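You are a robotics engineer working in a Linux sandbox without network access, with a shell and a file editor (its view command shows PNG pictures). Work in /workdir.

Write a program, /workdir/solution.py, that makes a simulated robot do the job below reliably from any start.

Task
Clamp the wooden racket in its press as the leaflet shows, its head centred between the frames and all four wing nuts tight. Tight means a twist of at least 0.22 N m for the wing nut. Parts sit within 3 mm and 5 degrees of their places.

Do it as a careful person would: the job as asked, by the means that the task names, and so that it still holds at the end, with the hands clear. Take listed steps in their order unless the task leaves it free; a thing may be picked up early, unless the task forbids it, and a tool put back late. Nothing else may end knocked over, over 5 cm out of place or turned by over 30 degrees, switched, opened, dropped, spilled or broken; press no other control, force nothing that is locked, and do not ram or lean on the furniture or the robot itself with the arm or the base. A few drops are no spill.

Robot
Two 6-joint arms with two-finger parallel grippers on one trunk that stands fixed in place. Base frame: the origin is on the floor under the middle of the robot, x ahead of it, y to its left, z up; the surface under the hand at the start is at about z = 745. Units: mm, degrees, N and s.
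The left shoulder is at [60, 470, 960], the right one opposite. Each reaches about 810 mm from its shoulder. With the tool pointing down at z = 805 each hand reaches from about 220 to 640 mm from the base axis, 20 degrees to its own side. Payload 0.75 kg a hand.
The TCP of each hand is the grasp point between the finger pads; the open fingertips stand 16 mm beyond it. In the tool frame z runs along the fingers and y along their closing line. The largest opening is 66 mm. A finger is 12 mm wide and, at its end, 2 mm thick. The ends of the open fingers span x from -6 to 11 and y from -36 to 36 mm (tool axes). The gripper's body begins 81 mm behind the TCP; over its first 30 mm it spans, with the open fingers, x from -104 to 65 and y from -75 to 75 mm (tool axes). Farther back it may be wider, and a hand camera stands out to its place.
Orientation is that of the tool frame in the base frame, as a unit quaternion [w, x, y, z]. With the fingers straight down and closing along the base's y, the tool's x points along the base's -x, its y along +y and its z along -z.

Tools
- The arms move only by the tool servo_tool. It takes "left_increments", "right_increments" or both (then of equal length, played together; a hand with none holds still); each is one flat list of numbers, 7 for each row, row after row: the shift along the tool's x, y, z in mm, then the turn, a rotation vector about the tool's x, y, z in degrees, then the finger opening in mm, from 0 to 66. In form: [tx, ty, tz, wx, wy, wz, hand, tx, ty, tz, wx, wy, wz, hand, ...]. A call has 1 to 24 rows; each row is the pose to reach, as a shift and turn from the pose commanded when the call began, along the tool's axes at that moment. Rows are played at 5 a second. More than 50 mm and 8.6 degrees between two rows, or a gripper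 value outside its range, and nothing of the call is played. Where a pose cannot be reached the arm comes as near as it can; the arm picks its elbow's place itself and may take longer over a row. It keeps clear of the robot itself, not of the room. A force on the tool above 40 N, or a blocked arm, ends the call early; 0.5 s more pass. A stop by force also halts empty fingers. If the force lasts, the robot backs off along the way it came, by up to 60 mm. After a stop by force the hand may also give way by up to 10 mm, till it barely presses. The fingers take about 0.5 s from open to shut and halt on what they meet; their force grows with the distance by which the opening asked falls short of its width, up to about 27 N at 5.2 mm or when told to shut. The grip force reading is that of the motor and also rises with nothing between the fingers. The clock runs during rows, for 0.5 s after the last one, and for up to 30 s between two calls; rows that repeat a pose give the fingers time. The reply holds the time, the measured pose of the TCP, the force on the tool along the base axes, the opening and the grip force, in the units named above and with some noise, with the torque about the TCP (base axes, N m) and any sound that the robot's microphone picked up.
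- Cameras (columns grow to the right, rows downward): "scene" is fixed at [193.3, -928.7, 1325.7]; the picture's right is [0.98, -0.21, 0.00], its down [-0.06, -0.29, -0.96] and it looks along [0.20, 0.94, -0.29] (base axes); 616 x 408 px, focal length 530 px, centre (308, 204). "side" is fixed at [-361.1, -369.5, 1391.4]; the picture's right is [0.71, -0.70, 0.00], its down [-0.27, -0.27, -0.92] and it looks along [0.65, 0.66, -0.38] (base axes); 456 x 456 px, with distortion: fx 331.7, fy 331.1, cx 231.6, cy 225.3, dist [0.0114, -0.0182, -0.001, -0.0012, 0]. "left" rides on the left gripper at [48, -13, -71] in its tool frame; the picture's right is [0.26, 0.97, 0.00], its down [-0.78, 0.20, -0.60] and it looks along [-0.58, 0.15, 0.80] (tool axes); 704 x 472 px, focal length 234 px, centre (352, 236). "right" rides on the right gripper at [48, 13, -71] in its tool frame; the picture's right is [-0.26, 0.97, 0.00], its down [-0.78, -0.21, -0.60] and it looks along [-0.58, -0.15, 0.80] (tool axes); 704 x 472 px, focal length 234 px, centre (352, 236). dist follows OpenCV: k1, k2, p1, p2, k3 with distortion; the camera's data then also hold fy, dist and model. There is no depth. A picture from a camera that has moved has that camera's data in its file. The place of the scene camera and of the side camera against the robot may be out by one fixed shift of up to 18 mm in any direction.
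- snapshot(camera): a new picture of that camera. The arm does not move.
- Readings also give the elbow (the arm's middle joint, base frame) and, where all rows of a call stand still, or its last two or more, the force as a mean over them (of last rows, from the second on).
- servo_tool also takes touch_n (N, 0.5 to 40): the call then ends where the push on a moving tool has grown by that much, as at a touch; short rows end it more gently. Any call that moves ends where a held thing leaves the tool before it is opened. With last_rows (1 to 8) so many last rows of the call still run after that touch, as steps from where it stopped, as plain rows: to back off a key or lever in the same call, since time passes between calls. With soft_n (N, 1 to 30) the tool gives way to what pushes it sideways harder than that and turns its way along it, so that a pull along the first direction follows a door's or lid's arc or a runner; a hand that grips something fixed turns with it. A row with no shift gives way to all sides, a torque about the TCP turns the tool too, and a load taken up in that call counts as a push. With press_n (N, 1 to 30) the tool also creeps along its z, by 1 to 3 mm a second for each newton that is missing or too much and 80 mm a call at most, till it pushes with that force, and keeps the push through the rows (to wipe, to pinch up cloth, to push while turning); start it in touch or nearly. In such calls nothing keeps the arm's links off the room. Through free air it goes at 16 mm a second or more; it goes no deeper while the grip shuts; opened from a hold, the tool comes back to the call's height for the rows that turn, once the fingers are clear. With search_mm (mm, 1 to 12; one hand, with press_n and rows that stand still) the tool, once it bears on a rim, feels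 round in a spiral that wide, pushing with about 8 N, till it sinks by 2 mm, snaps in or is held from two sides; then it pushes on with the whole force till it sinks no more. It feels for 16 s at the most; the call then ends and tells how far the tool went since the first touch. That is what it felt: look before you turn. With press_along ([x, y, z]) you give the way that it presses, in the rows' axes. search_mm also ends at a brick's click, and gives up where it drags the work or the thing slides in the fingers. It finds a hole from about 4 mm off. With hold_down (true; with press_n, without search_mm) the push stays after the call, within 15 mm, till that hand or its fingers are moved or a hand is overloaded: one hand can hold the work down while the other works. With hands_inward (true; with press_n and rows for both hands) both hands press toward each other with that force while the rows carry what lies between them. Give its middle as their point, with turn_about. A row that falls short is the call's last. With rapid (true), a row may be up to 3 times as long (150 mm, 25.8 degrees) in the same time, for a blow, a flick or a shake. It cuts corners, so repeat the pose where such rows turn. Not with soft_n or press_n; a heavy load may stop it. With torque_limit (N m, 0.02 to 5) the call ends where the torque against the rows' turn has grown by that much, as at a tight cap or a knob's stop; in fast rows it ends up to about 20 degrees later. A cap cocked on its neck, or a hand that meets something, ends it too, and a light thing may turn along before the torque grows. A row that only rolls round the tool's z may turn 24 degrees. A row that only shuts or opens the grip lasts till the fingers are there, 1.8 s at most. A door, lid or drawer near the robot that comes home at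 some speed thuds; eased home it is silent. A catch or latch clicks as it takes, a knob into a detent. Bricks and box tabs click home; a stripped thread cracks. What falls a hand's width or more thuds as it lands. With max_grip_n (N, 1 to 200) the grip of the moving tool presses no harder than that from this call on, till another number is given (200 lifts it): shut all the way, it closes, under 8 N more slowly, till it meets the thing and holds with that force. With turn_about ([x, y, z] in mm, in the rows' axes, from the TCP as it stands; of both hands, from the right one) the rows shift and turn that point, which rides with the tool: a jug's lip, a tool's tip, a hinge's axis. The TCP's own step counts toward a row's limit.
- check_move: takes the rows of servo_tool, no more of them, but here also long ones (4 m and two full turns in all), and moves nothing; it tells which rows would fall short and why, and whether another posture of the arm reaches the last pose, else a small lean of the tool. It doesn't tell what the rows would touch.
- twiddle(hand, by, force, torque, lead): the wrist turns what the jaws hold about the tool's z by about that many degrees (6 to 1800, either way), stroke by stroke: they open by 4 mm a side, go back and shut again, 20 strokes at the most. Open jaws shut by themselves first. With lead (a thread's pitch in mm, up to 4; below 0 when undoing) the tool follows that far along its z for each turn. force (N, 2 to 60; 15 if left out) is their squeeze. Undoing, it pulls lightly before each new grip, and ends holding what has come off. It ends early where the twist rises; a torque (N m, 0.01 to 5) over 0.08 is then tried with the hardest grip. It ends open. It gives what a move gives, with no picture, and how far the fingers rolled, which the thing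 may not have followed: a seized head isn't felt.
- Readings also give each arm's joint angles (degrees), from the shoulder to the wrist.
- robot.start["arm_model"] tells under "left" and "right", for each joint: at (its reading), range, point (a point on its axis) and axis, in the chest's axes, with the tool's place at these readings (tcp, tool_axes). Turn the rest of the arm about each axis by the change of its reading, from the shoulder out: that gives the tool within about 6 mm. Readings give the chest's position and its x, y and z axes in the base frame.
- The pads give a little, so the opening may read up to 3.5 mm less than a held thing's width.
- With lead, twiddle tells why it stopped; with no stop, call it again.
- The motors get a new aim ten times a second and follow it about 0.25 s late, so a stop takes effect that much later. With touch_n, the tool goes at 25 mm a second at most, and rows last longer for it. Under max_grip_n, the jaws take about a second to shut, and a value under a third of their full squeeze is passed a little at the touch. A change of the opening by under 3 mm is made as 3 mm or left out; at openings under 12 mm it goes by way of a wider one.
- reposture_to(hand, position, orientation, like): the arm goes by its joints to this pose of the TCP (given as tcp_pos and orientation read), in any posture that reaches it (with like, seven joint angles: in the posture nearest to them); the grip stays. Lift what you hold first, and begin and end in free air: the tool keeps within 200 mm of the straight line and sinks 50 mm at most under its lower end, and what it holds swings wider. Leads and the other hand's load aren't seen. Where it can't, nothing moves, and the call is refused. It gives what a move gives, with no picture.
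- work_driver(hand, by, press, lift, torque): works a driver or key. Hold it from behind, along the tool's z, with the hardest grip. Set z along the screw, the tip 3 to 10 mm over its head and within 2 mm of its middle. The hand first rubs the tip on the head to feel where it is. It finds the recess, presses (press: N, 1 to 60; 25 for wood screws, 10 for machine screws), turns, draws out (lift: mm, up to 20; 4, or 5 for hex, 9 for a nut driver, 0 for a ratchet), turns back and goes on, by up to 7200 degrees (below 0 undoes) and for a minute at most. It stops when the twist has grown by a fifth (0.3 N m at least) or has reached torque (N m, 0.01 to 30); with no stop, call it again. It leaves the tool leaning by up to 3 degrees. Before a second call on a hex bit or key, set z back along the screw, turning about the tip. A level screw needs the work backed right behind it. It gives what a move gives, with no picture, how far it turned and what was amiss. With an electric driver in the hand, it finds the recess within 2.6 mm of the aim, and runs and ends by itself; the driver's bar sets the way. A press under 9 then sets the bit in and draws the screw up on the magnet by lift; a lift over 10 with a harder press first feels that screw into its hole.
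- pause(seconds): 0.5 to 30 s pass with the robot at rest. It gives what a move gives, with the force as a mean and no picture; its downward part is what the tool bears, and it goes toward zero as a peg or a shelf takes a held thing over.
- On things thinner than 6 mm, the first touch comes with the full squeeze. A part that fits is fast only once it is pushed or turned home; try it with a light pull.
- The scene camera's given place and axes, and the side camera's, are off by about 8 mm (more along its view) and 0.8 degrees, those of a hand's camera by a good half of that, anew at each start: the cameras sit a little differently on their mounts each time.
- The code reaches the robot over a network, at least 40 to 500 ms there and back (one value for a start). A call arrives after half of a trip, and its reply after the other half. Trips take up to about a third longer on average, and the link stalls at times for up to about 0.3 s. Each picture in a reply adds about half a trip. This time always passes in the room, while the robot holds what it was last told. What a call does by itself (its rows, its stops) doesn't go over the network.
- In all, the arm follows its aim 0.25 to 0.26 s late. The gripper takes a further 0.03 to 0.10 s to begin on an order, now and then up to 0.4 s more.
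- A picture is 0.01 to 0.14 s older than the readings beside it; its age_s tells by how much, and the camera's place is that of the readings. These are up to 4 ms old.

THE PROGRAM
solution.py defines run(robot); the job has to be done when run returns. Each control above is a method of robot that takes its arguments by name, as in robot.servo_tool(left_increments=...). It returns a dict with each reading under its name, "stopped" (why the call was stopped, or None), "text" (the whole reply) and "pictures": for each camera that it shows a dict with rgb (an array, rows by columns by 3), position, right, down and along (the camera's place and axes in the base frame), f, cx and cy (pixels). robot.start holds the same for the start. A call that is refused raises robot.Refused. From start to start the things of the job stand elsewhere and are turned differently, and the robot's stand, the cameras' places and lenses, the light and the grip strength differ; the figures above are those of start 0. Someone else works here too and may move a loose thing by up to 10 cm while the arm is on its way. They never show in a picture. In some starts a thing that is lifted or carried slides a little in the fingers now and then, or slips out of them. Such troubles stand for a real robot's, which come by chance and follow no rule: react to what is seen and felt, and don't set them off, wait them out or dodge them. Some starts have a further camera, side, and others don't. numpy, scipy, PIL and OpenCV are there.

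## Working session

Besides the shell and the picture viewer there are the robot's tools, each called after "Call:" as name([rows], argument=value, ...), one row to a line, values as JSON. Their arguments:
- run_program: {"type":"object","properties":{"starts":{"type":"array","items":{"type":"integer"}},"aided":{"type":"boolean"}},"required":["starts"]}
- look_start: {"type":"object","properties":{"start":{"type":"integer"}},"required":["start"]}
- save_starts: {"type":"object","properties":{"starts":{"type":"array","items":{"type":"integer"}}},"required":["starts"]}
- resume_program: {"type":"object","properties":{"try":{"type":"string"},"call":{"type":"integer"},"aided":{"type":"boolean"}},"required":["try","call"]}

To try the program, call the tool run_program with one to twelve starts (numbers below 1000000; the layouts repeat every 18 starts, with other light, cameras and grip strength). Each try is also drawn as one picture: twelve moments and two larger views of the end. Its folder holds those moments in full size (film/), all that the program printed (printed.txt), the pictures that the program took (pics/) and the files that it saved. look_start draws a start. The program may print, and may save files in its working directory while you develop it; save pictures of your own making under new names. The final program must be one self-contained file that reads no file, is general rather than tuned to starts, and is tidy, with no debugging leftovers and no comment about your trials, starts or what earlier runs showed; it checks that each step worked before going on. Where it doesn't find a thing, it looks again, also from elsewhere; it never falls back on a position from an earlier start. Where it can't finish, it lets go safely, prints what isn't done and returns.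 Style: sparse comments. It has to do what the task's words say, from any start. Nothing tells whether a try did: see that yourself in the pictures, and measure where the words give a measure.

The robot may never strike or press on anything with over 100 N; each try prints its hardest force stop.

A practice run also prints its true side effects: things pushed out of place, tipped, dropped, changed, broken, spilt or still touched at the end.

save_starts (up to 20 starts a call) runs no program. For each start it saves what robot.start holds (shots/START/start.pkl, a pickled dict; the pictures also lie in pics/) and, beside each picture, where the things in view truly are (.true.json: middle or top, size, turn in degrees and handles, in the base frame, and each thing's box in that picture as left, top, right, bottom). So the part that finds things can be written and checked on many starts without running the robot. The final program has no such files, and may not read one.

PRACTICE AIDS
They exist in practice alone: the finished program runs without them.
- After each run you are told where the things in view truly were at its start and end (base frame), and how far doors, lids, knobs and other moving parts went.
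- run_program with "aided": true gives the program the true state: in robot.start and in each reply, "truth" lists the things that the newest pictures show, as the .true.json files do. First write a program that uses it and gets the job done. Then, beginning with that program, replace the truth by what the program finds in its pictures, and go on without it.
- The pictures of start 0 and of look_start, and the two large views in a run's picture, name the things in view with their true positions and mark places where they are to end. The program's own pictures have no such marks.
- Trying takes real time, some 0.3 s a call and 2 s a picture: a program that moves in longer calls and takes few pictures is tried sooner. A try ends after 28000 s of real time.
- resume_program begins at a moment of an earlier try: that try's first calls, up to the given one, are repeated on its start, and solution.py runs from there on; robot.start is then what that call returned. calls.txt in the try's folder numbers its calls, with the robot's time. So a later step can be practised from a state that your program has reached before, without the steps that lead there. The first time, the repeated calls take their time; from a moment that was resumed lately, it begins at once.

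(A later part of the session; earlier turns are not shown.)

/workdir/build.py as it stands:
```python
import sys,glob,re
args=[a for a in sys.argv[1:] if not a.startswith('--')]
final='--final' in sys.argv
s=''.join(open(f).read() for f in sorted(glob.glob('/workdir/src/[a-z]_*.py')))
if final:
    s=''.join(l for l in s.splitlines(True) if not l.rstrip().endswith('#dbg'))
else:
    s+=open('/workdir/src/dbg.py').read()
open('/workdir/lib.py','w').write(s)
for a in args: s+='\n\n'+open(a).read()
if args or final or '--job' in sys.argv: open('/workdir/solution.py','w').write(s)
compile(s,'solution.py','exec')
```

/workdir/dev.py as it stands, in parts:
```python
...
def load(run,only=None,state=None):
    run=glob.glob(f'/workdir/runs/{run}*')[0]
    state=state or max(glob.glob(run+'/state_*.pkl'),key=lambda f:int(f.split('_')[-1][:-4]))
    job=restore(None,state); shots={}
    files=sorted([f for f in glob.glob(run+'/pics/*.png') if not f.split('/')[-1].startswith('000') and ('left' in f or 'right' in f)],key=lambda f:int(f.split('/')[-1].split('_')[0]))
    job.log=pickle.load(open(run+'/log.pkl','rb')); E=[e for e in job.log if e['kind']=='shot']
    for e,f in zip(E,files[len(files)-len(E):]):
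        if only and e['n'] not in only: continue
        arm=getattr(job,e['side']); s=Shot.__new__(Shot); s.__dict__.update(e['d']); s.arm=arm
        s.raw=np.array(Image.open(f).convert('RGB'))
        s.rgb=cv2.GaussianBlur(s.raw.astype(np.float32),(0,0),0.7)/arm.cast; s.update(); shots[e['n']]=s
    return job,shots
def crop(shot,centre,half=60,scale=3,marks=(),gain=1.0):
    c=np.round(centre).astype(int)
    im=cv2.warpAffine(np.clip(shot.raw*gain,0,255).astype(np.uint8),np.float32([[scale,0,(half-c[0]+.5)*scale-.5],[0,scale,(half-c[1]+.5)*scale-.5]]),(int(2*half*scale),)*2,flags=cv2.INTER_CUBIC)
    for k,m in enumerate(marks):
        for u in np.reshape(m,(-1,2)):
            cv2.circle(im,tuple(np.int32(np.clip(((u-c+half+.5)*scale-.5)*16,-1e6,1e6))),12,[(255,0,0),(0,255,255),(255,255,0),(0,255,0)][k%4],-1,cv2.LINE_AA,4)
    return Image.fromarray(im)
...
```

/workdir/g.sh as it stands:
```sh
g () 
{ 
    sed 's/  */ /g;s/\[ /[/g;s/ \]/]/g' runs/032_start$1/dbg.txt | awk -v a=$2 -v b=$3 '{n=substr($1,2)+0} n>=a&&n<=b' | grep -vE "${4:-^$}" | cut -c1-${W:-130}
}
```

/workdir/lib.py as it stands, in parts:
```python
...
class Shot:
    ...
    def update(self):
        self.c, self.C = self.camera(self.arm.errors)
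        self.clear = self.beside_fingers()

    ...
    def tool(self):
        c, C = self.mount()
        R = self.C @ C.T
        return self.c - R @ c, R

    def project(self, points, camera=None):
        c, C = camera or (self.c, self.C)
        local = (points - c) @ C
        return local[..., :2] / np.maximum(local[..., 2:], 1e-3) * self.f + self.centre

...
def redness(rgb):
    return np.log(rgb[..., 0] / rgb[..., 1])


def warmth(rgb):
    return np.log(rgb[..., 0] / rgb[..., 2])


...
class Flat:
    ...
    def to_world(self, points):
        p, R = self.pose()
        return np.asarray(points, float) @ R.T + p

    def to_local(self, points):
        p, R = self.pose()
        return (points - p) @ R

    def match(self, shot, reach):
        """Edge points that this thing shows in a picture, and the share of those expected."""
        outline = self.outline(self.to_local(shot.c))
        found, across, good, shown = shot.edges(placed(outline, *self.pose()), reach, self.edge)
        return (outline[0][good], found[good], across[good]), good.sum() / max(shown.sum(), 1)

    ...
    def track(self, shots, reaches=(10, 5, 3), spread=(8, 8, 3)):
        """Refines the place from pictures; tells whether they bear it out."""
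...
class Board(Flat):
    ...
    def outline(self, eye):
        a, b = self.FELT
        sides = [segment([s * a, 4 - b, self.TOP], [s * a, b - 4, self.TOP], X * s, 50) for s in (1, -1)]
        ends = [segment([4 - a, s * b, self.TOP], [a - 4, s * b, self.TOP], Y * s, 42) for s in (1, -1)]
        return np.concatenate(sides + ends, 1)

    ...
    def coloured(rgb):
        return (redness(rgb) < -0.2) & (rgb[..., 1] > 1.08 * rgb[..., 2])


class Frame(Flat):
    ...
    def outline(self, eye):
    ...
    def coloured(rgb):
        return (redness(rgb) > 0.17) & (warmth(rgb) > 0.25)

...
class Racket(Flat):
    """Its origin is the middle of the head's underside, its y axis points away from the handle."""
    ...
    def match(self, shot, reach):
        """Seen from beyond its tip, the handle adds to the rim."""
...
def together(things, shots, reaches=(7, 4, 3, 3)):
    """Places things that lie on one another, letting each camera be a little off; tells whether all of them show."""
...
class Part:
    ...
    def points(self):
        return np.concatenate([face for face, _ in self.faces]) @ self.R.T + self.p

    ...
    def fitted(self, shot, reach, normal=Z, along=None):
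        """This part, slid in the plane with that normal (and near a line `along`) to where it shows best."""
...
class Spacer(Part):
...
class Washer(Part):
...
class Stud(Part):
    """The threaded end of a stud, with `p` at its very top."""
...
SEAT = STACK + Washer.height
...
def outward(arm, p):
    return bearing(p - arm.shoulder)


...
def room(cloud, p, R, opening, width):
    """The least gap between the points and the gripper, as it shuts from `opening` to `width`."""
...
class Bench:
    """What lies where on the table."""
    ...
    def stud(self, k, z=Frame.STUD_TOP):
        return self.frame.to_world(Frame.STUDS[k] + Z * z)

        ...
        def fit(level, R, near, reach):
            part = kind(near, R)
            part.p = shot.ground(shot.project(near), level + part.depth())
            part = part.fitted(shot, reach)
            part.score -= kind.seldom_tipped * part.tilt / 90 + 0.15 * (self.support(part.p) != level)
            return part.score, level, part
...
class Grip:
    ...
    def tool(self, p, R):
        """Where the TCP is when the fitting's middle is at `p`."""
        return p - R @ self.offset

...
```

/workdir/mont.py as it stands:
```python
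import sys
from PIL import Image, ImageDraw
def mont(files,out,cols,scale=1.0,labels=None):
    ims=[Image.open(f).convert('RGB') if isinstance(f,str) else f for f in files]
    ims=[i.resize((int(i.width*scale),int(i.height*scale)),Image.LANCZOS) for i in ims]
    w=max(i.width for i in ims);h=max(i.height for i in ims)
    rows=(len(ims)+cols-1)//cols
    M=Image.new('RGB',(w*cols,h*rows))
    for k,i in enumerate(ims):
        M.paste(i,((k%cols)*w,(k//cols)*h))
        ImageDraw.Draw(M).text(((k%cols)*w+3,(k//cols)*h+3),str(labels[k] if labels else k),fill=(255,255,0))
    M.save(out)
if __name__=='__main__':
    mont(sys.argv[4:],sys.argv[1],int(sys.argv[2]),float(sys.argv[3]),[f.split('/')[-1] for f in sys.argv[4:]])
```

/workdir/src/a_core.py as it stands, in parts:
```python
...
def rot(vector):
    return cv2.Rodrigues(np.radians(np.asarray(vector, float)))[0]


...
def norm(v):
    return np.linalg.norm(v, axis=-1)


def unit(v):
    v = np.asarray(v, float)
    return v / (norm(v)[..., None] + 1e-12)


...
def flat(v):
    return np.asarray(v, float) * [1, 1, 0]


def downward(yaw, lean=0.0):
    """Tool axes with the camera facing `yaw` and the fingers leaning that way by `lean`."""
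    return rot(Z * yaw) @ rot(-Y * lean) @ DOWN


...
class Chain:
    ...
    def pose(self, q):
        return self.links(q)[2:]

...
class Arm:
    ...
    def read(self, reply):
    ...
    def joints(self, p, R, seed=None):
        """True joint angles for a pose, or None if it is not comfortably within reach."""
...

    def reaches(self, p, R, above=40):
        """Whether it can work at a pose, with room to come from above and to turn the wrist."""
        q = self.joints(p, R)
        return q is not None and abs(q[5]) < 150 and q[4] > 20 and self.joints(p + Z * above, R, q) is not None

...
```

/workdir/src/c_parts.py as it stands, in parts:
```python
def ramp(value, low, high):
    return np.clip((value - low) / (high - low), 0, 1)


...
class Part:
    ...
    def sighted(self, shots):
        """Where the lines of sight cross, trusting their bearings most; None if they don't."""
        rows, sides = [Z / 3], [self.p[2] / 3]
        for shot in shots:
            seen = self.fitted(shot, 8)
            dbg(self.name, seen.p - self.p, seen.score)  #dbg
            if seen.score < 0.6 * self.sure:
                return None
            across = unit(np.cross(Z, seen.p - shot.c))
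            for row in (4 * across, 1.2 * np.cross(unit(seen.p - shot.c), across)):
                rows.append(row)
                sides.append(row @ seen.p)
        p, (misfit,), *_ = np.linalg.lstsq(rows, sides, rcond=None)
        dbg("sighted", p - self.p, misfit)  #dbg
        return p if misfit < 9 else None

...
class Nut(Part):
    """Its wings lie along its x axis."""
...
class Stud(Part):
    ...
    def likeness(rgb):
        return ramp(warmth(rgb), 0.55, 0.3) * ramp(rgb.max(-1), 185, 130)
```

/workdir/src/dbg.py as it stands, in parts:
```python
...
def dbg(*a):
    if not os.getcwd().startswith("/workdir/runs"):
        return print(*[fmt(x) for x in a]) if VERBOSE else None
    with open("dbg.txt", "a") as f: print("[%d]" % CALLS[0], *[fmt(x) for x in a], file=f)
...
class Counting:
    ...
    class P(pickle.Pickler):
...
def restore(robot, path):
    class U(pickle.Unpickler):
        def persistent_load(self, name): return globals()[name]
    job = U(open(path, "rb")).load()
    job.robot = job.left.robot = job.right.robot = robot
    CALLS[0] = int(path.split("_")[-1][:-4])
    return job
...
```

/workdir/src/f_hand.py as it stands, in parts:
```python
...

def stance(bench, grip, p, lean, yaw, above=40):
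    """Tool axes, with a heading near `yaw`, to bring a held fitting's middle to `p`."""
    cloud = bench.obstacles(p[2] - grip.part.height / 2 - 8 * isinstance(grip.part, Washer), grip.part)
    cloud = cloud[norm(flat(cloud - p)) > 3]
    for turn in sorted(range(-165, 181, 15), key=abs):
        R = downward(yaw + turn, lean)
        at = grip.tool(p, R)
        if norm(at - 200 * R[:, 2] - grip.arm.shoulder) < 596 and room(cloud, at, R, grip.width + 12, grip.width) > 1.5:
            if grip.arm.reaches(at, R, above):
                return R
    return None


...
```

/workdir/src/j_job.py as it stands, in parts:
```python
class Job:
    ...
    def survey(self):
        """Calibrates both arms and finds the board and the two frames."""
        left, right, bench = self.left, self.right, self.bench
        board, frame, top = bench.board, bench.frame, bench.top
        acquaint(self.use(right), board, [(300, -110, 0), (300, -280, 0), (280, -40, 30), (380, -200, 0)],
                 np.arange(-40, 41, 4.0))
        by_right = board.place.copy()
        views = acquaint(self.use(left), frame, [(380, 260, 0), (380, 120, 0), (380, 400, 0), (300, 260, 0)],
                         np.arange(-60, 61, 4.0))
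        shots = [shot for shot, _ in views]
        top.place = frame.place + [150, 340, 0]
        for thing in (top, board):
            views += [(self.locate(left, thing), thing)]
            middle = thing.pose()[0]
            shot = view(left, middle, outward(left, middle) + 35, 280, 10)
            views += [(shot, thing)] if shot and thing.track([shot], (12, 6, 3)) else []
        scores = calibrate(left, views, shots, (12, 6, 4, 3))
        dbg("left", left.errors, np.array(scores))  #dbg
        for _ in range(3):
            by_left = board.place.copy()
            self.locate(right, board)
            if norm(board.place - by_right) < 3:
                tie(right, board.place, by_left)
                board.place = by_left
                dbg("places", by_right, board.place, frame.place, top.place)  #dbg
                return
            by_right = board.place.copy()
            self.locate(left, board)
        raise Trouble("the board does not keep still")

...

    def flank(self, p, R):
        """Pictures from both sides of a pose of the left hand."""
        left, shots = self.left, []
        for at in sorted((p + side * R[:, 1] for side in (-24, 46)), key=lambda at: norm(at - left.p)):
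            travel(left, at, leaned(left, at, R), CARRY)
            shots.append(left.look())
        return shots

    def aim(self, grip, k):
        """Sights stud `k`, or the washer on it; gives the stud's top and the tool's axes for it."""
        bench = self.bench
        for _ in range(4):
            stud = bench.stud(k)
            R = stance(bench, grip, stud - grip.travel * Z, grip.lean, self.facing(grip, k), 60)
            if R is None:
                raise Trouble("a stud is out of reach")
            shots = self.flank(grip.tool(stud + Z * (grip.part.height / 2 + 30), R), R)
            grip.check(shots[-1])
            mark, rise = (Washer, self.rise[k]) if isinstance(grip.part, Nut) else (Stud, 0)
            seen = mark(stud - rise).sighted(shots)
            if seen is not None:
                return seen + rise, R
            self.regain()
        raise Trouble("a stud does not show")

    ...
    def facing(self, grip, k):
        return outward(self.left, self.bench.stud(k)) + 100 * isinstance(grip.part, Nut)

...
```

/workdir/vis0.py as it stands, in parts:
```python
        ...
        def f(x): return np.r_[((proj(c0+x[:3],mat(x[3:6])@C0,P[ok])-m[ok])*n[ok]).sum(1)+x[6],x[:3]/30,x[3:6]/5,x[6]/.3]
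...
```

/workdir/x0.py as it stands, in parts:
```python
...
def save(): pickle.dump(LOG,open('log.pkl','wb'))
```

```bash
cd /workdir && cat > an21.py <<'EOF'
from dev import *
import re,sys
lib.VERBOSE=False
ims=[]
for st in (0,1,3,7,9,10,13,16):
    txt=open(f'runs/032_start{st}/dbg.txt').read()
    L=[(int(m[0]),float(m[1])) for m in re.findall(r'\[(\d+)\] stud \[.*?\] (\S+)',txt)]
    bad=[n for n,s in L if s<0.25][:1]
    if not bad: continue
    n=bad[0]
    job,shots=load(f'032_start{st}/',only=range(n-3,n+1)); b=job.bench
    for m,s in list(shots.items())[-2:]:
        k=np.argmin([norm(flat(b.stud(k)-s.tool()[0])) for k in range(4)])
        st_=Stud(b.stud(k)); f=st_.fitted(s,8)
        ims.append(crop(s,s.project(st_.p),40,2.5,[s.project(st_.p)])); print(st,m,k,round(f.score,2),end=' | ')
W=Image.new('RGB',(200*8,400))
for i,im in enumerate(ims): W.paste(im,(200*(i%8),200*(i//8)))
W.save('v/a.png')
EOF
sed -i "s#run=glob.glob(f'/workdir/runs/{run}\*')\[0\]#run=glob.glob(f'/workdir/runs/{run}'+('' if run.endswith('/') else '*'))[0]#" dev.py; python3 an21.py
```

```text
0 294 3 0.53 | 0 296 3 0.2 | 10 295 3 0.0 | 10 297 3 0.0 | 13 117 1 0.62 | 13 119 1 0.23 | 
```

View /workdir/v/a.png

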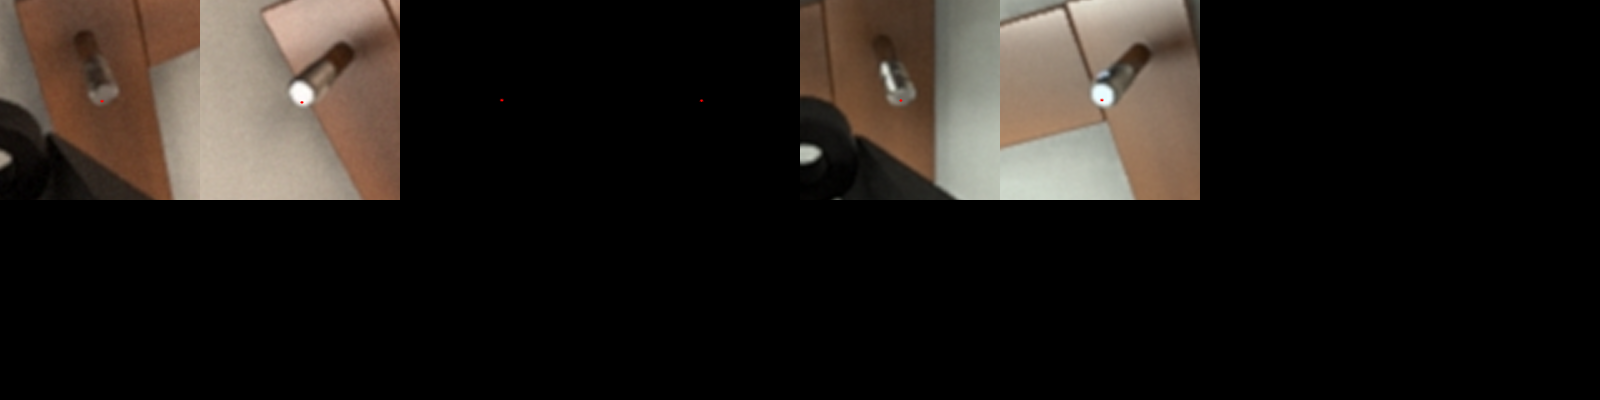

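```bash
cd /workdir && for s in 1 3 7 9 10 13 16; do n=$(grep "does not show" runs/032_start$s/dbg.txt | head -1 | tr -d '[' | cut -d']' -f1); echo "== $s: $(. ./g.sh; g $s $((n-27)) $n 'track|cand|scan|held|close|shut' | cut -d' ' -f1- | tr '\n' ' ' | cut -c1-330)"; done
```

```text
== 1: [249] stud [-2.05 1.55 0.] 0.55 [249] stud [-2. 5.82 0.] 0.36 [249] sighted [-1.77 1.69 -3.78] 12.30 [256] stud [-0.54 3.91 0.] 0.43 [256] stud [-0.14 -0.36 0.] 0.61 [256] sighted [-0.32 -0.16 -3.23] 13.82 [263] stud [-1.11 3.53 0.] 0.43 [263] stud [-0.83 -0.16 0.] 0.61 [263] sighted [-0.93 -0. -2.94] 9.99 [270] stud [-0.65 3.8 
== 3: [153] stud [-1.45 0.35 0.] 0.56 [153] stud [-3.17 5.01 0.] 0.34 [153] sighted [-1.6 0.52 -4.22] 17.47 [160] stud [-1.51 0.88 0.] 0.56 [160] stud [-3.02 4.75 0.] 0.36 [160] sighted [-1.75 1.01 -3.39] 12.70 [167] stud [-1.96 0.75 0.] 0.54 [167] stud [-3.09 4.62 0.] 0.39 [167] sighted [-1.88 0.9 -3.74] 10.87 [174] stud [-1.87 0.35 
== 7: [203] stud [-1.74 -0.41 0.] 0.64 [203] stud [-3.08 4.25 0.] 0.40 [203] sighted [-1.64 -0.23 -4.05] 16.07 [210] stud [-2.32 3.89 0.] 0.38 [210] stud [-1.2 -0.25 0.] 0.58 [210] sighted [-1.01 -0.09 -3.7] 12.50 [217] stud [-2.71 3.68 0.] 0.34 [217] stud [-1.58 -0.35 0.] 0.61 [217] sighted [-1.33 -0.19 -3.73] 11.72 [224] stud [-2.81
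== 9: [335] stud [0.34 0.88 0.] 0.58 [335] stud [-0.36 4.64 0.] 0.39 [335] sighted [0.49 1.02 -3.39] 10.06 [342] stud [-1.66 4.69 0.] 0.42 [342] stud [-1.08 0.65 0.] 0.58 [342] sighted [-0.94 0.8 -3.74] 11.11 [349] stud [-1.59 4.66 0.] 0.38 [349] stud [-1.02 0.8 0.] 0.56 [349] sighted [-0.8 0.95 -3.62] 10.33 [356] stud [-1.65 4.42 0.]
== 10: [362] stud [-0.78 0.58 0.] 0.62 [362] stud [-1.31 4.41 0.] 0.49 [362] sighted [-0.92 0.74 -2.86] 10.53 [369] stud [-0.61 4.06 0.] 0.51 [369] stud [-0.28 0.35 0.] 0.66 [369] sighted [-0.23 0.49 -2.75] 10.06 [376] stud [-1.05 4.54 0.] 0.45 [376] stud [-1.29 0.64 0.] 0.66 [376] sighted [-0.73 0.68 -3.68] 9.44 [383] stud [-1.16 4.54
== 13: [314] TEXT servo_tool stops so far: 3, the hardest at 45 N [316] TEXT servo_tool stops so far: 3, the hardest at 45 N [317] stud [-0.47 -0.38 0.] 0.52 [317] stud [-1.3 3.55 0.] 0.46 [317] sighted [-0.53 -0.21 -3.15] 11.86 [318] TEXT servo_tool stops so far: 3, the hardest at 45 N [319] TEXT servo_tool stops so far: 3, the hardes
== 16: [321] stud [0.03 -1.63 0.] 0.56 [321] stud [-0.71 1.97 0.] 0.42 [321] sighted [0.21 -1.51 -2.98] 9.20 [328] stud [-1.34 4.39 0.] 0.34 [328] stud [-0.09 0.63 0.] 0.50 [328] sighted [-0.46 0.8 -2.62] 12.26 [335] stud [-1.84 4.15 0.] 0.39 [335] stud [-0.97 0.42 0.] 0.51 [335] sighted [-1.07 0.57 -2.84] 10.70 [342] stud [-1.93 4.41 
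```

```bash
cd /workdir && cat >> dev.py <<'EOF'
import re
def states(run): return sorted((int(f.split('_')[-1][:-4]),f) for f in glob.glob(f'/workdir/runs/{run}/state_*.pkl'))
def state_after(run,n): return restore(None,next((f for k,f in states(run) if k>=n),states(run)[-1][1]))
def state_before(run,n): return restore(None,[f for k,f in states(run) if k<n][-1])
def calls(run,pat): return sorted({int(m) for m in re.findall(r'\[(\d+)\] '+pat,open(f'/workdir/runs/{run}/dbg.txt').read())})
def sheet(ims,cols,path='v/a.png'):
    w,h=ims[0].size; W=Image.new('RGB',(w*min(cols,len(ims)),h*((len(ims)-1)//cols+1)))
    for i,im in enumerate(ims): W.paste(im,(w*(i%cols),h*(i//cols)))
    W.save(path)
EOF
cat > an21.py <<'EOF'
from dev import *
from multiprocessing import Pool
lib.VERBOSE=False
def work(st):
    run=f'032_start{st}'; ns=calls(run,r'stud \[')
    job,shots=load(run+'/',only={m for n in ns for m in range(n-3,n+1)}); out=[]; seen=set()
    for n in ns:
        pair=[shots[m] for m in sorted(shots) if m<=n][-2:]
        b=state_after(run,n).bench
        k=np.argmin([norm(flat(b.stud(k)-pair[0].tool()[0]-pair[0].tool()[1]@[0,0,15])) for k in range(4)])
        if (k,b.frame.covered) in seen: continue
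        seen.add((k,b.frame.covered))
        s=Stud(b.stud(k)); f=[s.fitted(x,8) for x in pair]
        log=[]; lib.dbg=lambda *a:log.append(a); p=s.sighted(pair)
        out.append((st,n,k,b.frame.covered,f[0].score,f[1].score,*(np.r_[log[-1][1],log[-1][2]] if log[-1][0]=='sighted' else [9,9,9,99])))
    return out
with Pool(8) as P: R=np.array(sum(P.map(work,(0,1,2,3,5,7,9,10,12,13,16,17)),[]),float)
for cov in (0,1):
    r=R[R[:,3]==cov]; print('covered',cov,len(r),'minscore',np.percentile(r[:,4:6].min(1),[0,10,50]),'misfit',np.percentile(r[:,9],[50,80,90,100]))
    print(' z by start',[(int(s),np.round(r[r[:,0]==s,8],1).tolist()) for s in np.unique(r[:,0])])
EOF
python3 - <<'EOF'
p='/workdir/src/c_parts.py'; s=open(p).read()
s=s.replace("return ramp(warmth(rgb), 0.55, 0.3) * ramp(rgb.max(-1), 185, 130)","return ramp(warmth(rgb), 0.55, 0.3) * (ramp(rgb.max(-1), 185, 130) + ramp(rgb.min(-1), 195, 225))")
open(p,'w').write(s)
EOF
nproc; python3 an21.py; python3 build.py; python3 an21.py
```

```text
2
covered 0 48 minscore [0.2  0.28 0.41] misfit [ 0.29  7.99 14.16 99.  ]
 z by start [(0, [-0.5, -1.8, 0.5, 9.0]), (1, [-1.3, -0.7, 0.3, -3.7]), (2, [-0.4, -1.2, -1.0, -3.8]), (3, [-1.6, -3.8, -1.2, -1.1]), (5, [-1.3, -1.3, -0.8, -3.4]), (7, [-1.3, -4.1, -0.5, -3.7]), (9, [-1.4, -1.4, 0.2, -3.2]), (10, [-0.9, -0.6, -0.4, -1.6]), (12, [-1.1, -2.2, -0.7, -0.3]), (13, [-0.9, 9.0, -0.5, -3.1]), (16, [-1.2, -0.2, -0.9, -2.6]), (17, [-1.3, -1.4, -0.3, -0.1])]
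covered 1 21 minscore [0.39 0.46 0.56] misfit [0.43 1.9  2.4  3.95]
 z by start [(1, [-1.0, -2.7, -1.1, -2.4]), (2, [-1.0, -1.8, -1.1, -0.6]), (10, [-1.3, -3.3, -1.1, -2.5]), (12, [-1.7, -3.7, -0.9]), (16, [-1.3, -2.6, -1.7]), (17, [-1.6, -1.6, -1.4])]
covered 0 48 minscore [0.24 0.32 0.44] misfit [ 0.21  0.52  0.72 14.15]
 z by start [(0, [-0.5, -1.8, 0.5, -0.1]), (1, [-1.3, -0.6, 0.3, -0.6]), (2, [-0.4, -1.3, -1.0, 0.0]), (3, [-1.6, -0.7, -1.2, -1.0]), (5, [-1.3, -1.1, -0.8, -0.2]), (7, [-1.3, -2.2, -0.5, -0.7]), (9, [-1.4, -1.3, 0.2, -0.2]), (10, [-0.9, -0.5, -0.4, -1.6]), (12, [-1.1, -2.2, -0.7, -0.3]), (13, [-0.9, -1.0, -0.5, -3.1]), (16, [-0.4, -0.6, -0.8, -0.0]), (17, [-1.3, -1.4, -0.3, -0.1])]
covered 1 21 minscore [0.45 0.46 0.59] misfit [0.41 1.71 2.4  3.94]
 z by start [(1, [-1.0, -2.7, -1.1, -2.4]), (2, [-1.0, -1.7, -1.0, -0.6]), (10, [-1.3, -3.3, -1.1, -1.8]), (12, [-1.7, -3.7, -0.9]), (16, [-1.3, -2.6, -0.6]), (17, [-1.6, -1.6, -1.4])]
```

```bash
cd /workdir && python3 - <<'EOF'
p='/workdir/src/c_parts.py'; s=open(p).read()
s=s.replace('''        for shot in shots:
            seen = self.fitted(shot, 8)
''','''        fits = [self.fitted(shot, 8) for shot in shots]
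        for shot, seen in zip(shots, fits):
''').replace('''            for row in (4 * across, 1.2 * np.cross(unit(seen.p - shot.c), across)):''','''            trust = 1.2 * max(seen.score / max(fit.score for fit in fits), 0.7) ** 3
            for row in (4 * across, trust * np.cross(unit(seen.p - shot.c), across)):''')
open(p,'w').write(s)
p='/workdir/src/a_core.py'; s=open(p).read()
s=s.replace("< 596:","< 601:")
s=s.replace('''    def reaches(self, p, R, above=40):
        """Whether it can work at a pose, with room to come from above and to turn the wrist."""
        q = self.joints(p, R)
''','''    def reaches(self, p, R, above=40, stretch=593):
        """Whether it can work at a pose, with room to come from above and to turn the wrist."""
        q = self.joints(p, R) if norm(p - 200 * R[:, 2] - self.shoulder) < stretch else None
''')
open(p,'w').write(s)
p='/workdir/src/f_hand.py'; s=open(p).read()
s=s.replace("def stance(bench, grip, p, lean, yaw, above=40):","def stance(bench, grip, p, lean, yaw, above=40, stretch=590):")
s=s.replace('''        if norm(at - 200 * R[:, 2] - grip.arm.shoulder) < 596 and room(cloud, at, R, grip.width + 12, grip.width) > 1.5:
            if grip.arm.reaches(at, R, above):
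                return R
''','''        if grip.arm.reaches(at, R, above, stretch) and room(cloud, at, R, grip.width + 12, grip.width) > 1.5:
            return R
''')
open(p,'w').write(s)
p='/workdir/src/j_job.py'; s=open(p).read()
s=s.replace('''    def flank(self, p, R):
        """Pictures from both sides of a pose of the left hand."""
        left, shots = self.left, []
        for at in sorted((p + side * R[:, 1] for side in (-24, 46)), key''','''    def flank(self, p, R, round_=0):
        """Pictures from both sides of a pose of the left hand, from other places in each round."""
        left, shots = self.left, []
        sides = ((-24, 46), (-36, 32), (-20, 62))[round_ % 3]
        for at in sorted((p + side * R[:, 1] for side in sides), key''')
s=s.replace('''        for _ in range(4):
            stud = bench.stud(k)
            R = stance(bench, grip, stud - grip.travel * Z, grip.lean, self.facing(grip, k), 60)''','''        for round_ in range(5):
            stud = bench.stud(k)
            R = stance(bench, grip, stud - grip.travel * Z, grip.lean, self.facing(grip, k), 60, 595)''')
s=s.replace("grip.part.height / 2 + 30), R), R)\n            grip.check","grip.part.height / 2 + 30), R), R, round_)\n            grip.check")
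s=s.replace('''        for _ in range(3):
            nut = Nut(bench.stud(k, SEAT + Nut.height / 2))
            shots = self.flank(nut.p + 48 * Z, downward(outward(left, nut.p) + 60))''','''        for round_ in range(3):
            nut = Nut(bench.stud(k, SEAT + Nut.height / 2))
            shots = self.flank(nut.p + 48 * Z, downward(outward(left, nut.p) + 60), round_)''')
open(p,'w').write(s)
EOF
python3 build.py; . ./g.sh; W=120; for x in "0 105 119" "7 136 149" "9 240 255" "9 270 287" "5 150 167" "16 165 176"; do echo "-- $x"; g $x 'track|cand|scan' | tail -5; done
```

```text
-- 0 105 119
[108] close spacer [303.68 15.25 758.75] [-1.09 0.93 0.] 0.00 0.72 grip left 300.00 0
[116] shut [7.63 -0.92 8.82] 0.00
[119] TROUBLE slip_on the spacer is not in the fingers
-- 7 136 149
[138] close spacer [319.57 15.77 758.75] [-0.21 0.31 0.] 0.00 0.75 grip left 300.00 6
[146] shut [8.76 -0.22 8.53] 0.00
[149] TROUBLE slip_on the spacer is not in the fingers
-- 9 240 255
[241] close spacer [376.53 -86.81 771.55] [3.87 -1.52 0.] 42.00 0.37 grip right 132.00 0
[246] close spacer [374.28 -82.6 766.75] [-2.24 4.21 -4.8] 0.00 0.45 grip right -18.00 0
[252] shut [0.57 0.15 0.36] 20.70
[255] TROUBLE slip_on the spacer is not in the fingers
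-- 9 270 287
[272] close spacer [373.88 -86.53 766.75] [-4.5 -0.2 -4.8] 0.00 0.48 grip right 22.00 0
[274] close spacer [372.21 -86.4 771.55] [-1.67 0.13 4.8] 42.00 0.33 grip right 45.00 0
[278] close spacer [371.07 -84.38 771.55] [-1.14 2.01 0.] 42.00 0.61 grip right 360.00 0
[284] shut [0.12 -0.56 -1.43] 0.00
[287] TROUBLE slip_on the spacer is not in the fingers
-- 5 150 167
[150] close spacer [314.49 -33.81 771.55] [-0.27 -1.28 0.] 42.00 0.32 grip right 38.00 0
[154] close spacer [314.44 -31.32 771.55] [-0.05 2.49 0.] 42.00 0.39 grip right 338.00 0
[164] shut [0.56 -0.83 -1.19] 0.00
[167] TROUBLE slip_on the spacer is not in the fingers
-- 16 165 176
[170] close spacer [318.52 13.55 749.75] [-1.98 -2.4 0.] 0.00 0.81 grip left 300.00 24
[174] shut [0.32 0.19 -0.28] 16.70
[176] held spacer 16.70 [0.68 0.53 0.53 0.53 0.34 0.68] [0.15 -0.68 0.21]
[176] TROUBLE slip_on the spacer has turned in the fingers
```

```bash
cd /workdir && . ./g.sh; W=150; grep -n "" runs/032_start0/calls.txt | sed -n 110,117p | cut -c1-160; g 13 170 300 'track|cand|scan|stud|sighted|so far' | head -32; cat > an22.py <<'EOF'
from dev import *
log=pickle.load(open('runs/032_start0/log.pkl','rb')); job=state_after('032_start0',110)
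for e in log:
    if e['kind']=='call' and 108<e['n']<118: print(e['n'],e['p'],e['cmd']-e['q'],e['q'].round(0),e['reply']['left_force'])
EOF
python3 an22.py
```

```text
110:110 188.2 s servo_tool
111:111 190.2 s servo_tool
112:112 191.8 s servo_tool
113:113 193.8 s servo_tool
114:114 195.3 s servo_tool
115:115 197.3 s servo_tool
116:116 198.9 s servo_tool
117:117 200.1 s servo_tool
[174] shut [0.02 0.35 -0.55] 16.80
[176] held spacer 16.80 [0.78 0.72 0.71 0.73 0.32 0.34] [-0.5 -0.15 -0.25]
[181] held spacer 16.80 [0.79 0.74 0.75 0.81 0.39 0.43] [-0.2 -0.63 -0.]
[181] TROUBLE slip_on the spacer has turned in the fingers
[193] close spacer [500.68 -136.15 749.75] [-0.37 0.27 0.] 0.00 0.79 grip right 45.00 0
[197] shut [0.24 -0.37 0.81] 16.60
[199] held spacer 16.60 [0.9 0.67 0.74 0.73 0.38 0.31] [0.07 -0.27 -0.01]
[199] restage spacer [290. 30. 750.55] [0. 0. 68.35]
[211] staged [7.37 1.65 -0.8] 0.00 0.49
[216] close spacer [297.98 33.03 749.75] [0.61 1.38 0.] 0.00 0.49 grip left 300.00 9
[220] shut [-0.5 0.27 -0.56] 16.60
[222] held spacer 16.60 [0.74 0.68 0.65 0.67 0.3 0.33] [0.14 0.12 0.06]
[227] held spacer 16.60 [0.82 0.77 0.75 0.78 0.4 0.44] [0.14 0.18 0.05]
[233] onto spacer 2 0 [0.55 0.15 4.15] [-0.44 0.44 -6.45]
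[241] spacer [1.04 0.84 0.] 0.64
[241] spacer [0.75 -0.17 0.] 0.60
[241] CHECKPOINT 3 slip_on clock 499.80 cpu 15.52
[263] close spacer [315.33 128.36 749.75] [0.46 0.32 -4.25] 0.00 0.38 grip left -8.00 -25
[267] close spacer [314.68 128.15 754.] [-0.65 -0.21 4.25] 90.00 0.52 grip left 300.00 0
[271] close spacer [315.27 128.27 749.75] [0.59 0.11 -4.25] 0.00 0.40 grip left -4.00 -25
[276] TEXT servo_tool stopped in row 7 (left hand): the force on the tool passed its limit at 45 N (the readings are from after the stop); the command
[276] TROUBLE slip_on the left arm was stopped: stopped in row 7 (left hand): the force on the tool passed its limit at 45 N (the readings are from af
[279] close spacer [316.66 129.09 749.75] [1.38 0.82 0.] 0.00 0.41 grip left 300.00 0
[282] TEXT servo_tool stopped in row 8 (left hand): the force on the tool passed its limit at 41 N (the readings are from after the stop); the command
[282] TROUBLE slip_on the left arm was stopped: stopped in row 8 (left hand): the force on the tool passed its limit at 41 N (the readings are from af
[285] close spacer [314.55 130.2 754.] [-2.11 1.11 4.25] 90.00 0.44 grip left 300.00 0
[285] TROUBLE slip_on the spacer does not lie as it seemed
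[289] close spacer [314.54 130.02 754.] [-0.01 -0.18 0.] 90.00 0.53 grip left -4.00 -25
[297] TEXT servo_tool stopped in row 1 (left hand): the force on the tool passed its limit at 40 N (the readings are from after the stop); the command
[297] shut [6.99 2.07 7.37] 0.00
[300] TROUBLE slip_on the spacer is not in the fingers
109 [305.81  10.59 794.55] [ 0.08 -0.5   0.43  0.18 -0.64 -0.13] [62. 45. 72. -2. 64.  6.] [-0.1, -0.4, 1.6]
110 [305.17  12.34 783.2 ] [-0.15 -0.18 -0.27  0.13 -0.23 -0.04] [62. 46. 73. -1. 62.  6.] [-0.6, -0.5, 1.8]
111 [306.09  11.35 780.11] [-0.15  0.63 -0.23  0.25 -0.77 -0.37] [62. 46. 73. -2. 62.  6.] [-2.3, 5.3, 13.8]
112 [307.52   8.82 780.18] [-0.14 -0.09 -0.25  0.32 -0.54 -0.15] [62. 47. 72. -2. 62.  6.] [-2.7, 4.8, 8.4]
113 [308.15   8.14 780.31] [-0.11  0.64 -0.03  0.33  0.15 -0.21] [62. 46. 73. -2. 61.  6.] [-2.4, 3.4, 15.4]
114 [307.11   9.83 780.15] [-0.12  0.02  0.26  0.39  0.12  0.02] [62. 47. 72. -2. 62.  5.] [-1.3, 1.8, 8.3]
115 [307.82   9.04 780.17] [-0.15  0.63  0.15  0.6  -0.22 -0.78] [62. 46. 73. -2. 61.  6.] [-1.3, 2.4, 18.7]
116 [313.05  11.3  780.07] [ 0.44  0.41  0.42  0.72 -0.36 -0.25] [61. 47. 72. -2. 61.  6.] [-0.3, 2.7, 16.8]
117 [313.3    9.8  780.04] [ 0.49  0.53  0.17  0.4   0.38 -0.16] [61. 46. 73. -2. 61.  6.] [0.6, -0.1, 15.4]
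```

```bash
cd /workdir && cat > an22.py <<'EOF'
from dev import *
ims=[]
for st,ns,p in ((0,(108,119),[303.68,15.25,758.75]),(7,(138,149),[319.57,15.77,758.75]),(13,(211,216),[297.98,33.03,749.75])):
    job,shots=load(f'032_start{st}/',only=ns)
    for s in shots.values(): ims.append(crop(s,s.project(np.array(p)),130,1.1,[s.project(Spacer(p).points())])); print(s.opening,end=' ')
sheet(ims,6)
EOF
python3 an22.py
```

```text
37.6 38.0 38.5 38.1 30.4 37.8 
```

View /workdir/v/a.png

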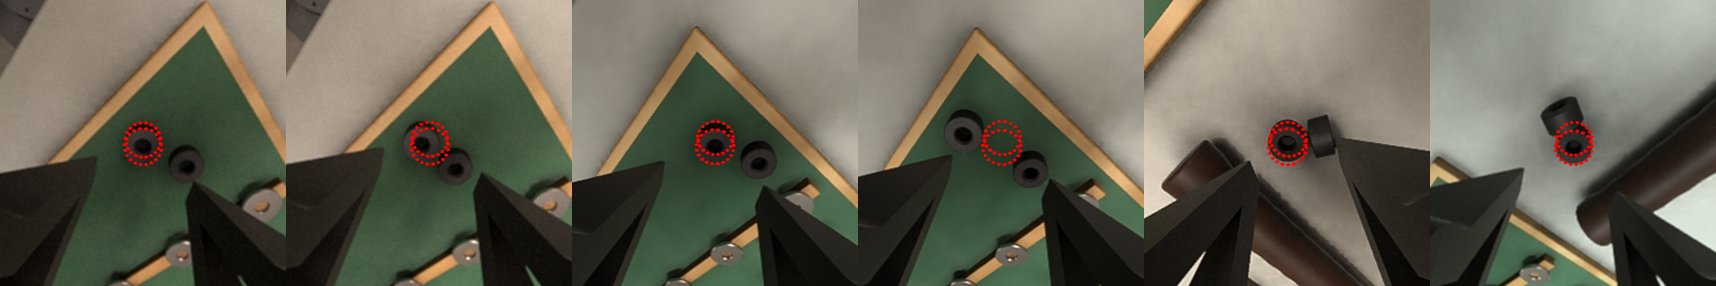

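```bash
cd /workdir && for s in 0 7 9 5 16; do echo "== $s"; grep "\] scan" runs/032_start$s/dbg.txt | head -2 | sed 's/  */ /g;s/\[ /[/g' | cut -c1-420; done; cat > an22.py <<'EOF'
from dev import *
ims=[]
for st in (0,7):
    n=calls(f'032_start{st}','scan')[0]
    job,shots=load(f'032_start{st}/',only=[n]); ims.append(Image.fromarray(shots[n].raw[:330,100:650]))
sheet(ims,6)
EOF
python3 an22.py
```

```text
== 0
[45] scan spa[512 17 750]/0:0.85 win[442 -143 761]/90:0.71 win[426 -79 764]/0:0.58 win[434 33 764]/0:0.55 win[431 -23 764]/0:0.55 was[369 -76 764]/0:0.74 was[373 -19 764]/0:0.73 was[377 37 764]/0:0.68 was[366 -132 764]/0:0.65
[84] scan win[442 -143 761]/90:0.72 win[427 -79 764]/0:0.59 win[430 -23 764]/0:0.55 win[434 33 764]/0:0.49 was[373 -19 764]/0:0.76 was[369 -75 764]/0:0.75 was[376 38 764]/0:0.72 was[366 -132 764]/0:0.68
== 7
[45] scan spa[329 -56 759]/0:0.70 spa[321 -6 759]/0:0.70 spa[348 -117 759]/0:0.60 win[420 12 761]/90:0.71 win[448 -143 764]/0:0.60 win[444 -87 764]/0:0.55 win[440 -30 764]/0:0.52 was[386 -91 764]/0:0.73 was[390 -148 764]/0:0.71 was[382 -34 764]/0:0.71
[106] scan win[422 10 761]/90:0.63 win[448 -143 764]/0:0.60 win[444 -87 764]/0:0.54 win[440 -31 764]/0:0.52 was[386 -91 764]/0:0.72 was[383 -35 764]/0:0.71 was[391 -147 764]/0:0.70
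== 9
[45] scan spa[473 -30 755]/42:0.78 spa[315 -69 759]/0:0.74 win[462 -184 761]/90:0.66 win[442 -81 761]/90:0.64 win[437 -135 764]/0:0.57 win[429 -23 764]/0:0.57 was[376 -84 764]/0:0.77 was[380 -140 764]/0:0.77 was[385 -196 764]/0:0.76
[135] scan win[438 -135 764]/0:0.58 win[428 -24 764]/0:0.53 win[464 -179 764]/0:0.35 win[440 -83 761]/90:0.34 was[385 -196 764]/0:0.77 was[375 -84 764]/0:0.77 was[380 -140 764]/0:0.76
== 5
[45] scan spa[453 -3 750]/0:0.85 spa[268 -28 759]/0:0.67 win[391 -44 761]/90:0.70 win[370 -145 764]/0:0.62 win[397 16 761]/90:0.58 win[371 -89 764]/0:0.56 was[314 -88 764]/0:0.77 was[315 -32 764]/0:0.69 was[312 -144 764]/0:0.64
[102] scan win[392 -43 761]/90:0.64 win[372 -147 764]/0:0.62 win[373 -91 764]/0:0.55 win[398 14 761]/90:0.37 was[315 -89 764]/0:0.77 was[317 -32 764]/0:0.70 was[314 -145 764]/0:0.63
== 16
[45] scan spa[526 -139 750]/0:0.85 spa[327 -76 759]/0:0.75 win[437 -241 764]/0:0.65 win[439 -185 764]/0:0.58 win[445 -72 764]/0:0.55 win[442 -128 764]/0:0.54 was[384 -125 764]/0:0.74 was[381 -182 764]/0:0.73 was[379 -238 764]/0:0.68
[139] scan win[436 -241 764]/0:0.63 win[438 -184 764]/0:0.60 win[444 -72 764]/0:0.58 win[442 -128 764]/0:0.57 was[384 -125 764]/0:0.75 was[381 -182 764]/0:0.73 was[378 -238 764]/0:0.69
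```

View /workdir/v/a.png

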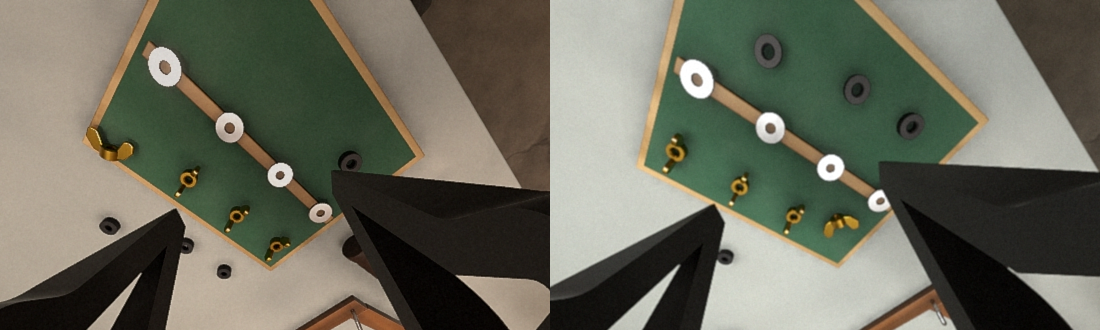

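```bash
cd /workdir
. ./g.sh; W=140; g 3 465 478 'cand' | head -7; g 5 283 312 'cand' | head -22; g 7 46 49 | tail -2; g 16 655 675 'track|cand|scan' | tail -9
```

```text
[467] clasp racket [0.18 -0.96 0.78] 6.30 [0.56 -0.09 0.01]
[293] top over [0.04 -0.12 0.01]
[294] top (0 0 0) 9.10 [0.06 0.12 -2.74]
[296] top down 1.24 [0.05 0.2 -2.59]
[303] track TopFrame [471.05 295.38 -2.57] [1.03 -0.18 0.02] 0.58 [0.11 0.12 0.07]
[303] together [0.63 1. 0.23] [-0.07 -0.67 -0.04 0.17 0.66 0.54] (525 124 62)
[307] track TopFrame [471.14 295.33 -2.54] [0.03 0.5 0.03] 0.60 [0.11 0.11 0.06]
[307] together [0.6 1. 0.27] [-0.08 -0.13 -0.15 0.11 0.27 0.38] (528 124 68)
[311] track TopFrame [470.95 295.15 -2.57] [-0.19 -0.04 -0.02] 0.61 [0.11 0.12 0.07]
[311] together [0.62 1. 0.25] [-0.14 -0.44 -0.06 0.1 0.41 0.38] (503 124 60)
[311] TROUBLE lay_top the racket does not show in the press
[49] close spacer [320.11 11.06 758.75] [-1.1 16.8 0.] 0.00 0.02 grip left 300.00 0
[49] TROUBLE slip_on the spacer is no longer there
[660] onto washer 1 0 [-0.12 -0.08 3.67] [0.98 -0.34 -4.69]
[668] washer [1.6 -3.13 0.] 0.28
[675] washer [-1.37 -3.35 0.] 0.22
[675] TROUBLE slip_on a washer is not on its stud
```

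```bash
cd /workdir && . ./g.sh; g 3 468 492 'cand' | head -6; grep -h "together" runs/032*/dbg.txt | sed 's/  */ /g;s/\[ /[/g' | awk -F'[][]' '{n=split($4,a," "); print n, a[n]}' | sort | awk '{v[$1]=v[$1]" "$2} END{for(k in v) print k, v[k]}' | cut -c1-400; cat > an22.py <<'EOF'
from dev import *
ims=[]
run='032_start5'; job,shots=load(run+'/',only=[311]); b=state_before(run,311).bench; s=shots[311]
b.frame.place=np.array([471,295,-2.5]); b.top.place=b.frame.place+0; b.racket.place=b.frame.place+0; b.top.z=765.7; b.racket.cover=b.top;b.frame.covered=True
together([b.top,b.frame,b.racket],[s])
exp=s.project(b.racket.to_world(b.racket.outline(b.racket.to_local(s.c))[0]))
ims.append(crop(s,s.project(b.frame.pose()[0]+[0,40,10]),110,2.4,[exp[::2],b.racket.match(s,3)[0][1]]))
run='032_start3'; n=calls(run,'track Racket'); n=[k for k in n if k>470][0]; job,shots=load(run+'/',only=[n]); s=shots[n]; b=job.bench
b.racket.place=b.frame.place+[0,19,0]; b.racket.z=755; b.racket.track([s])
exp=s.project(b.racket.to_world(b.racket.outline(b.racket.to_local(s.c))[0]))
ims.append(crop(s,s.project(b.frame.pose()[0]+[0,40,10]),110,2.4,[exp,b.racket.match(s,3)[0][1]]))
run='032_start16'; job,shots=load(run+'/',only=range(664,669)); b=job.bench
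s=list(shots.values())[-1]; ims.append(crop(s,s.project(b.stud(1,32)),110,2.4,[s.project(Washer(b.stud(1,32.2)).points())]))
sheet(ims,6)
EOF
python3 an22.py
```

```text
[479] track Frame [460.17 160.88 -1.] [0.03 -0.17 0.21] 0.73 [0.09 0.11 0.06]
[479] track Racket [461.82 180.66 -1.41] [1.74 0.06 -0.18] 0.43 [0.15 0.13 0.12]
[491] TROUBLE fit_racket the racket was not found
2  0.46 0.49 0.49 0.5 0.51 0.52 0.53 0.62 0.62 0.62 0.64 0.65 0.65 0.65 0.67 0.67 0.67 0.67 0.67 0.68 0.71 0.71
3  0.23 0.25 0.27 0.3 0.34 0.34 0.35 0.35 0.35 0.35 0.35 0.36 0.36 0.36 0.36 0.37 0.37 0.37 0.37 0.37 0.37 0.38 0.38 0.38 0.39 0.39 0.39 0.42 0.42 0.42 0.44 0.46 0.47 0.48 0.48 0.5 0.53 0.54
together [0.6  1.   0.15] [ 0.05 -0.03  0.45] (252 57 31)
track Racket [461.05 180.76  -1.4 ] [ 1.06  0.79 -0.25] 0.56 [0.16 0.14 0.12]
```

View /workdir/v/a.png

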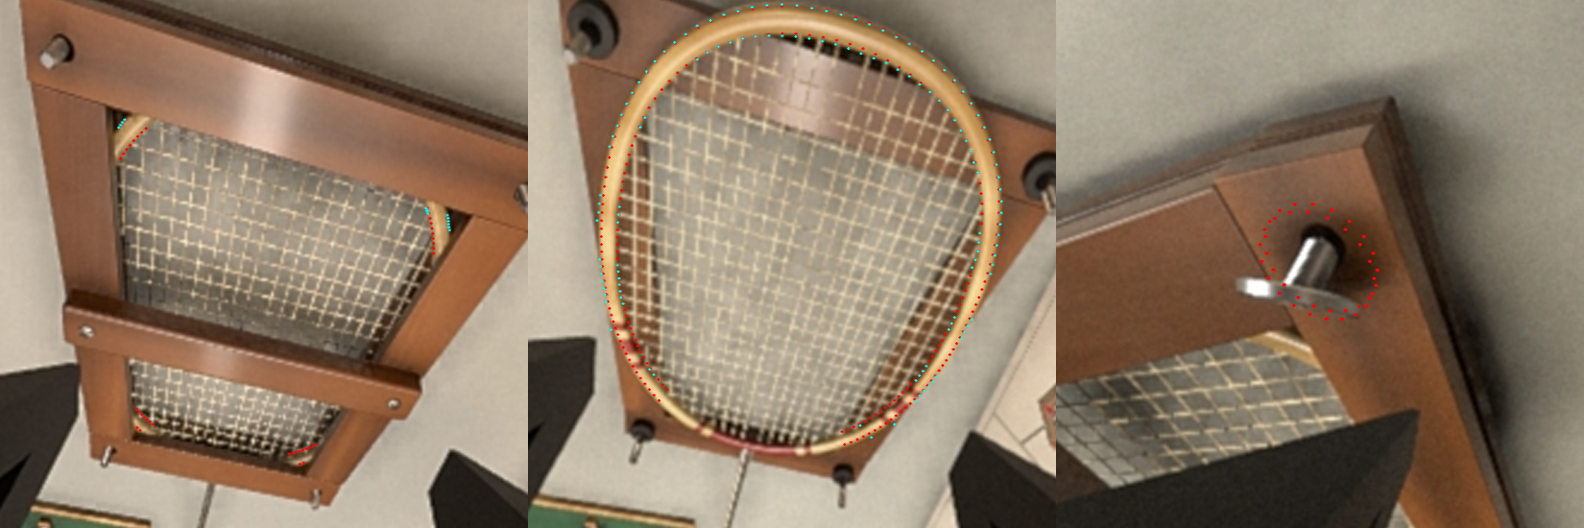

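```bash
cd /workdir && . ./g.sh; g 7 224 235 | tail -4; grep -h "left the tool" runs/032*/dbg.txt | wc -l; cat > an23.py <<'EOF'
from dev import *
lib.VERBOSE=False
D=[]
for st in (1,2,5,10,12,16,17):
    run=f'032_start{st}'; txt=open(f'runs/{run}/dbg.txt').read()
    rel={int(m[0]):m for m in re.findall(r'\[(\d+)\] REL \[(.*?)\] racket \[(.*?)\](?: top \[(.*?)\])? TRUE \[(.*?)\]',txt)}
    ns=[[n for n in rel if not rel[n][3]][-1]]+[n for n in rel if rel[n][3]][:1]
    job,shots=load(run+'/',only={m for n in ns for m in range(n-4,n+1)})
    for n in ns: D.append((st,[shots[m] for m in sorted(shots) if m<=n][-2:],[np.fromstring(x,sep=' ') for x in rel[n][1:]]))
def trial(name):
    out=[]
    for st,pair,(f,r,t,tr) in D:
        b=Bench(); b.frame.place=f+0; b.racket.place=f+r+[1,-1,0]; b.racket.z=755.; things=[b.frame,b.racket]
        if len(t): b.top.place=f+t; b.top.z=765.7; b.frame.covered=True; b.racket.cover=b.top; things=[b.top]+things
        for s in pair: s.update()
        log=[]; lib.dbg=lambda *a:log.append(a); together(things,pair)
        e=(b.racket.to_world(-204.7*Y)-b.frame.pose()[0])@rot(Z*f[2])
        out.append((len(t)>0,log[-1][1][-1],*(b.racket.place-b.frame.place-r)[:2],((b.racket.place-b.frame.place)@rot(Z*f[2]))[1]-tr[1]))
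    o=np.array(out)
    for c in (0,1): print(name,c,'share',o[o[:,0]==c,1],'dy-true',o[o[:,0]==c,4].round(1))
trial('old')
Racket.coloured=staticmethod(lambda rgb:(np.abs(redness(rgb)-0.23)<0.2)&(warmth(rgb)>0.25)); trial('loose')
Racket.edge=staticmethod(lambda p,i,o:(p[...,2]-1.15*p[...,1],Racket.coloured(i))); trial('1.15')
Racket.edge=staticmethod(lambda p,i,o:(p[...,2]-1.5*p[...,1],Racket.coloured(i))); trial('1.5')
EOF
python3 an23.py
```

```text
[227] track Frame [513.99 309.97 0.24] [-2.01 1.97 -0.02] 0.89 [0.12 0.1 0.07]
[227] TROUBLE slip_on a stud does not show
[229] TEXT servo_tool stopped in row 4 (left hand): the held thing left the tool; the commanded pose is now the measured one
[229] CHECKPOINT fail clock 476.20 cpu 16.80
1
old 0 share [0.66 0.62 0.58 0.63 0.49 0.72 0.56] dy-true [-0.3 -0.   0.8  1.4  0.4  0.3  1.1]
old 1 share [0.34 0.43 0.33 0.33 0.49 0.36] dy-true [-1.  -0.4  0.8 -1.1 -0.1 -0.7]
loose 0 share [0.76 0.69 0.73 0.75 0.77 0.76 0.85] dy-true [-0.4 -0.1  0.5  1.2  0.1  0.2  0.9]
loose 1 share [0.49 0.46 0.49 0.61 0.55 0.66] dy-true [-0.9 -0.5  0.7 -0.7 -0.2 -0.8]
1.15 0 share [0.76 0.79 0.75 0.77 0.76 0.76 0.81] dy-true [-0.5 -0.1  0.9  1.2 -0.   0.   0.9]
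1.15 1 share [0.51 0.65 0.53 0.65 0.6  0.61] dy-true [-0.7 -0.4  1.1 -0.8 -0.1 -0.6]
1.5 0 share [0.68 0.75 0.64 0.69 0.67 0.69 0.75] dy-true [-0.3 -0.3  0.9  1.4 -0.1  0.   0.8]
1.5 1 share [0.55 0.6  0.6  0.72 0.62 0.63] dy-true [-0.3 -0.2  1.3 -0.8  0.  -0.4]
```

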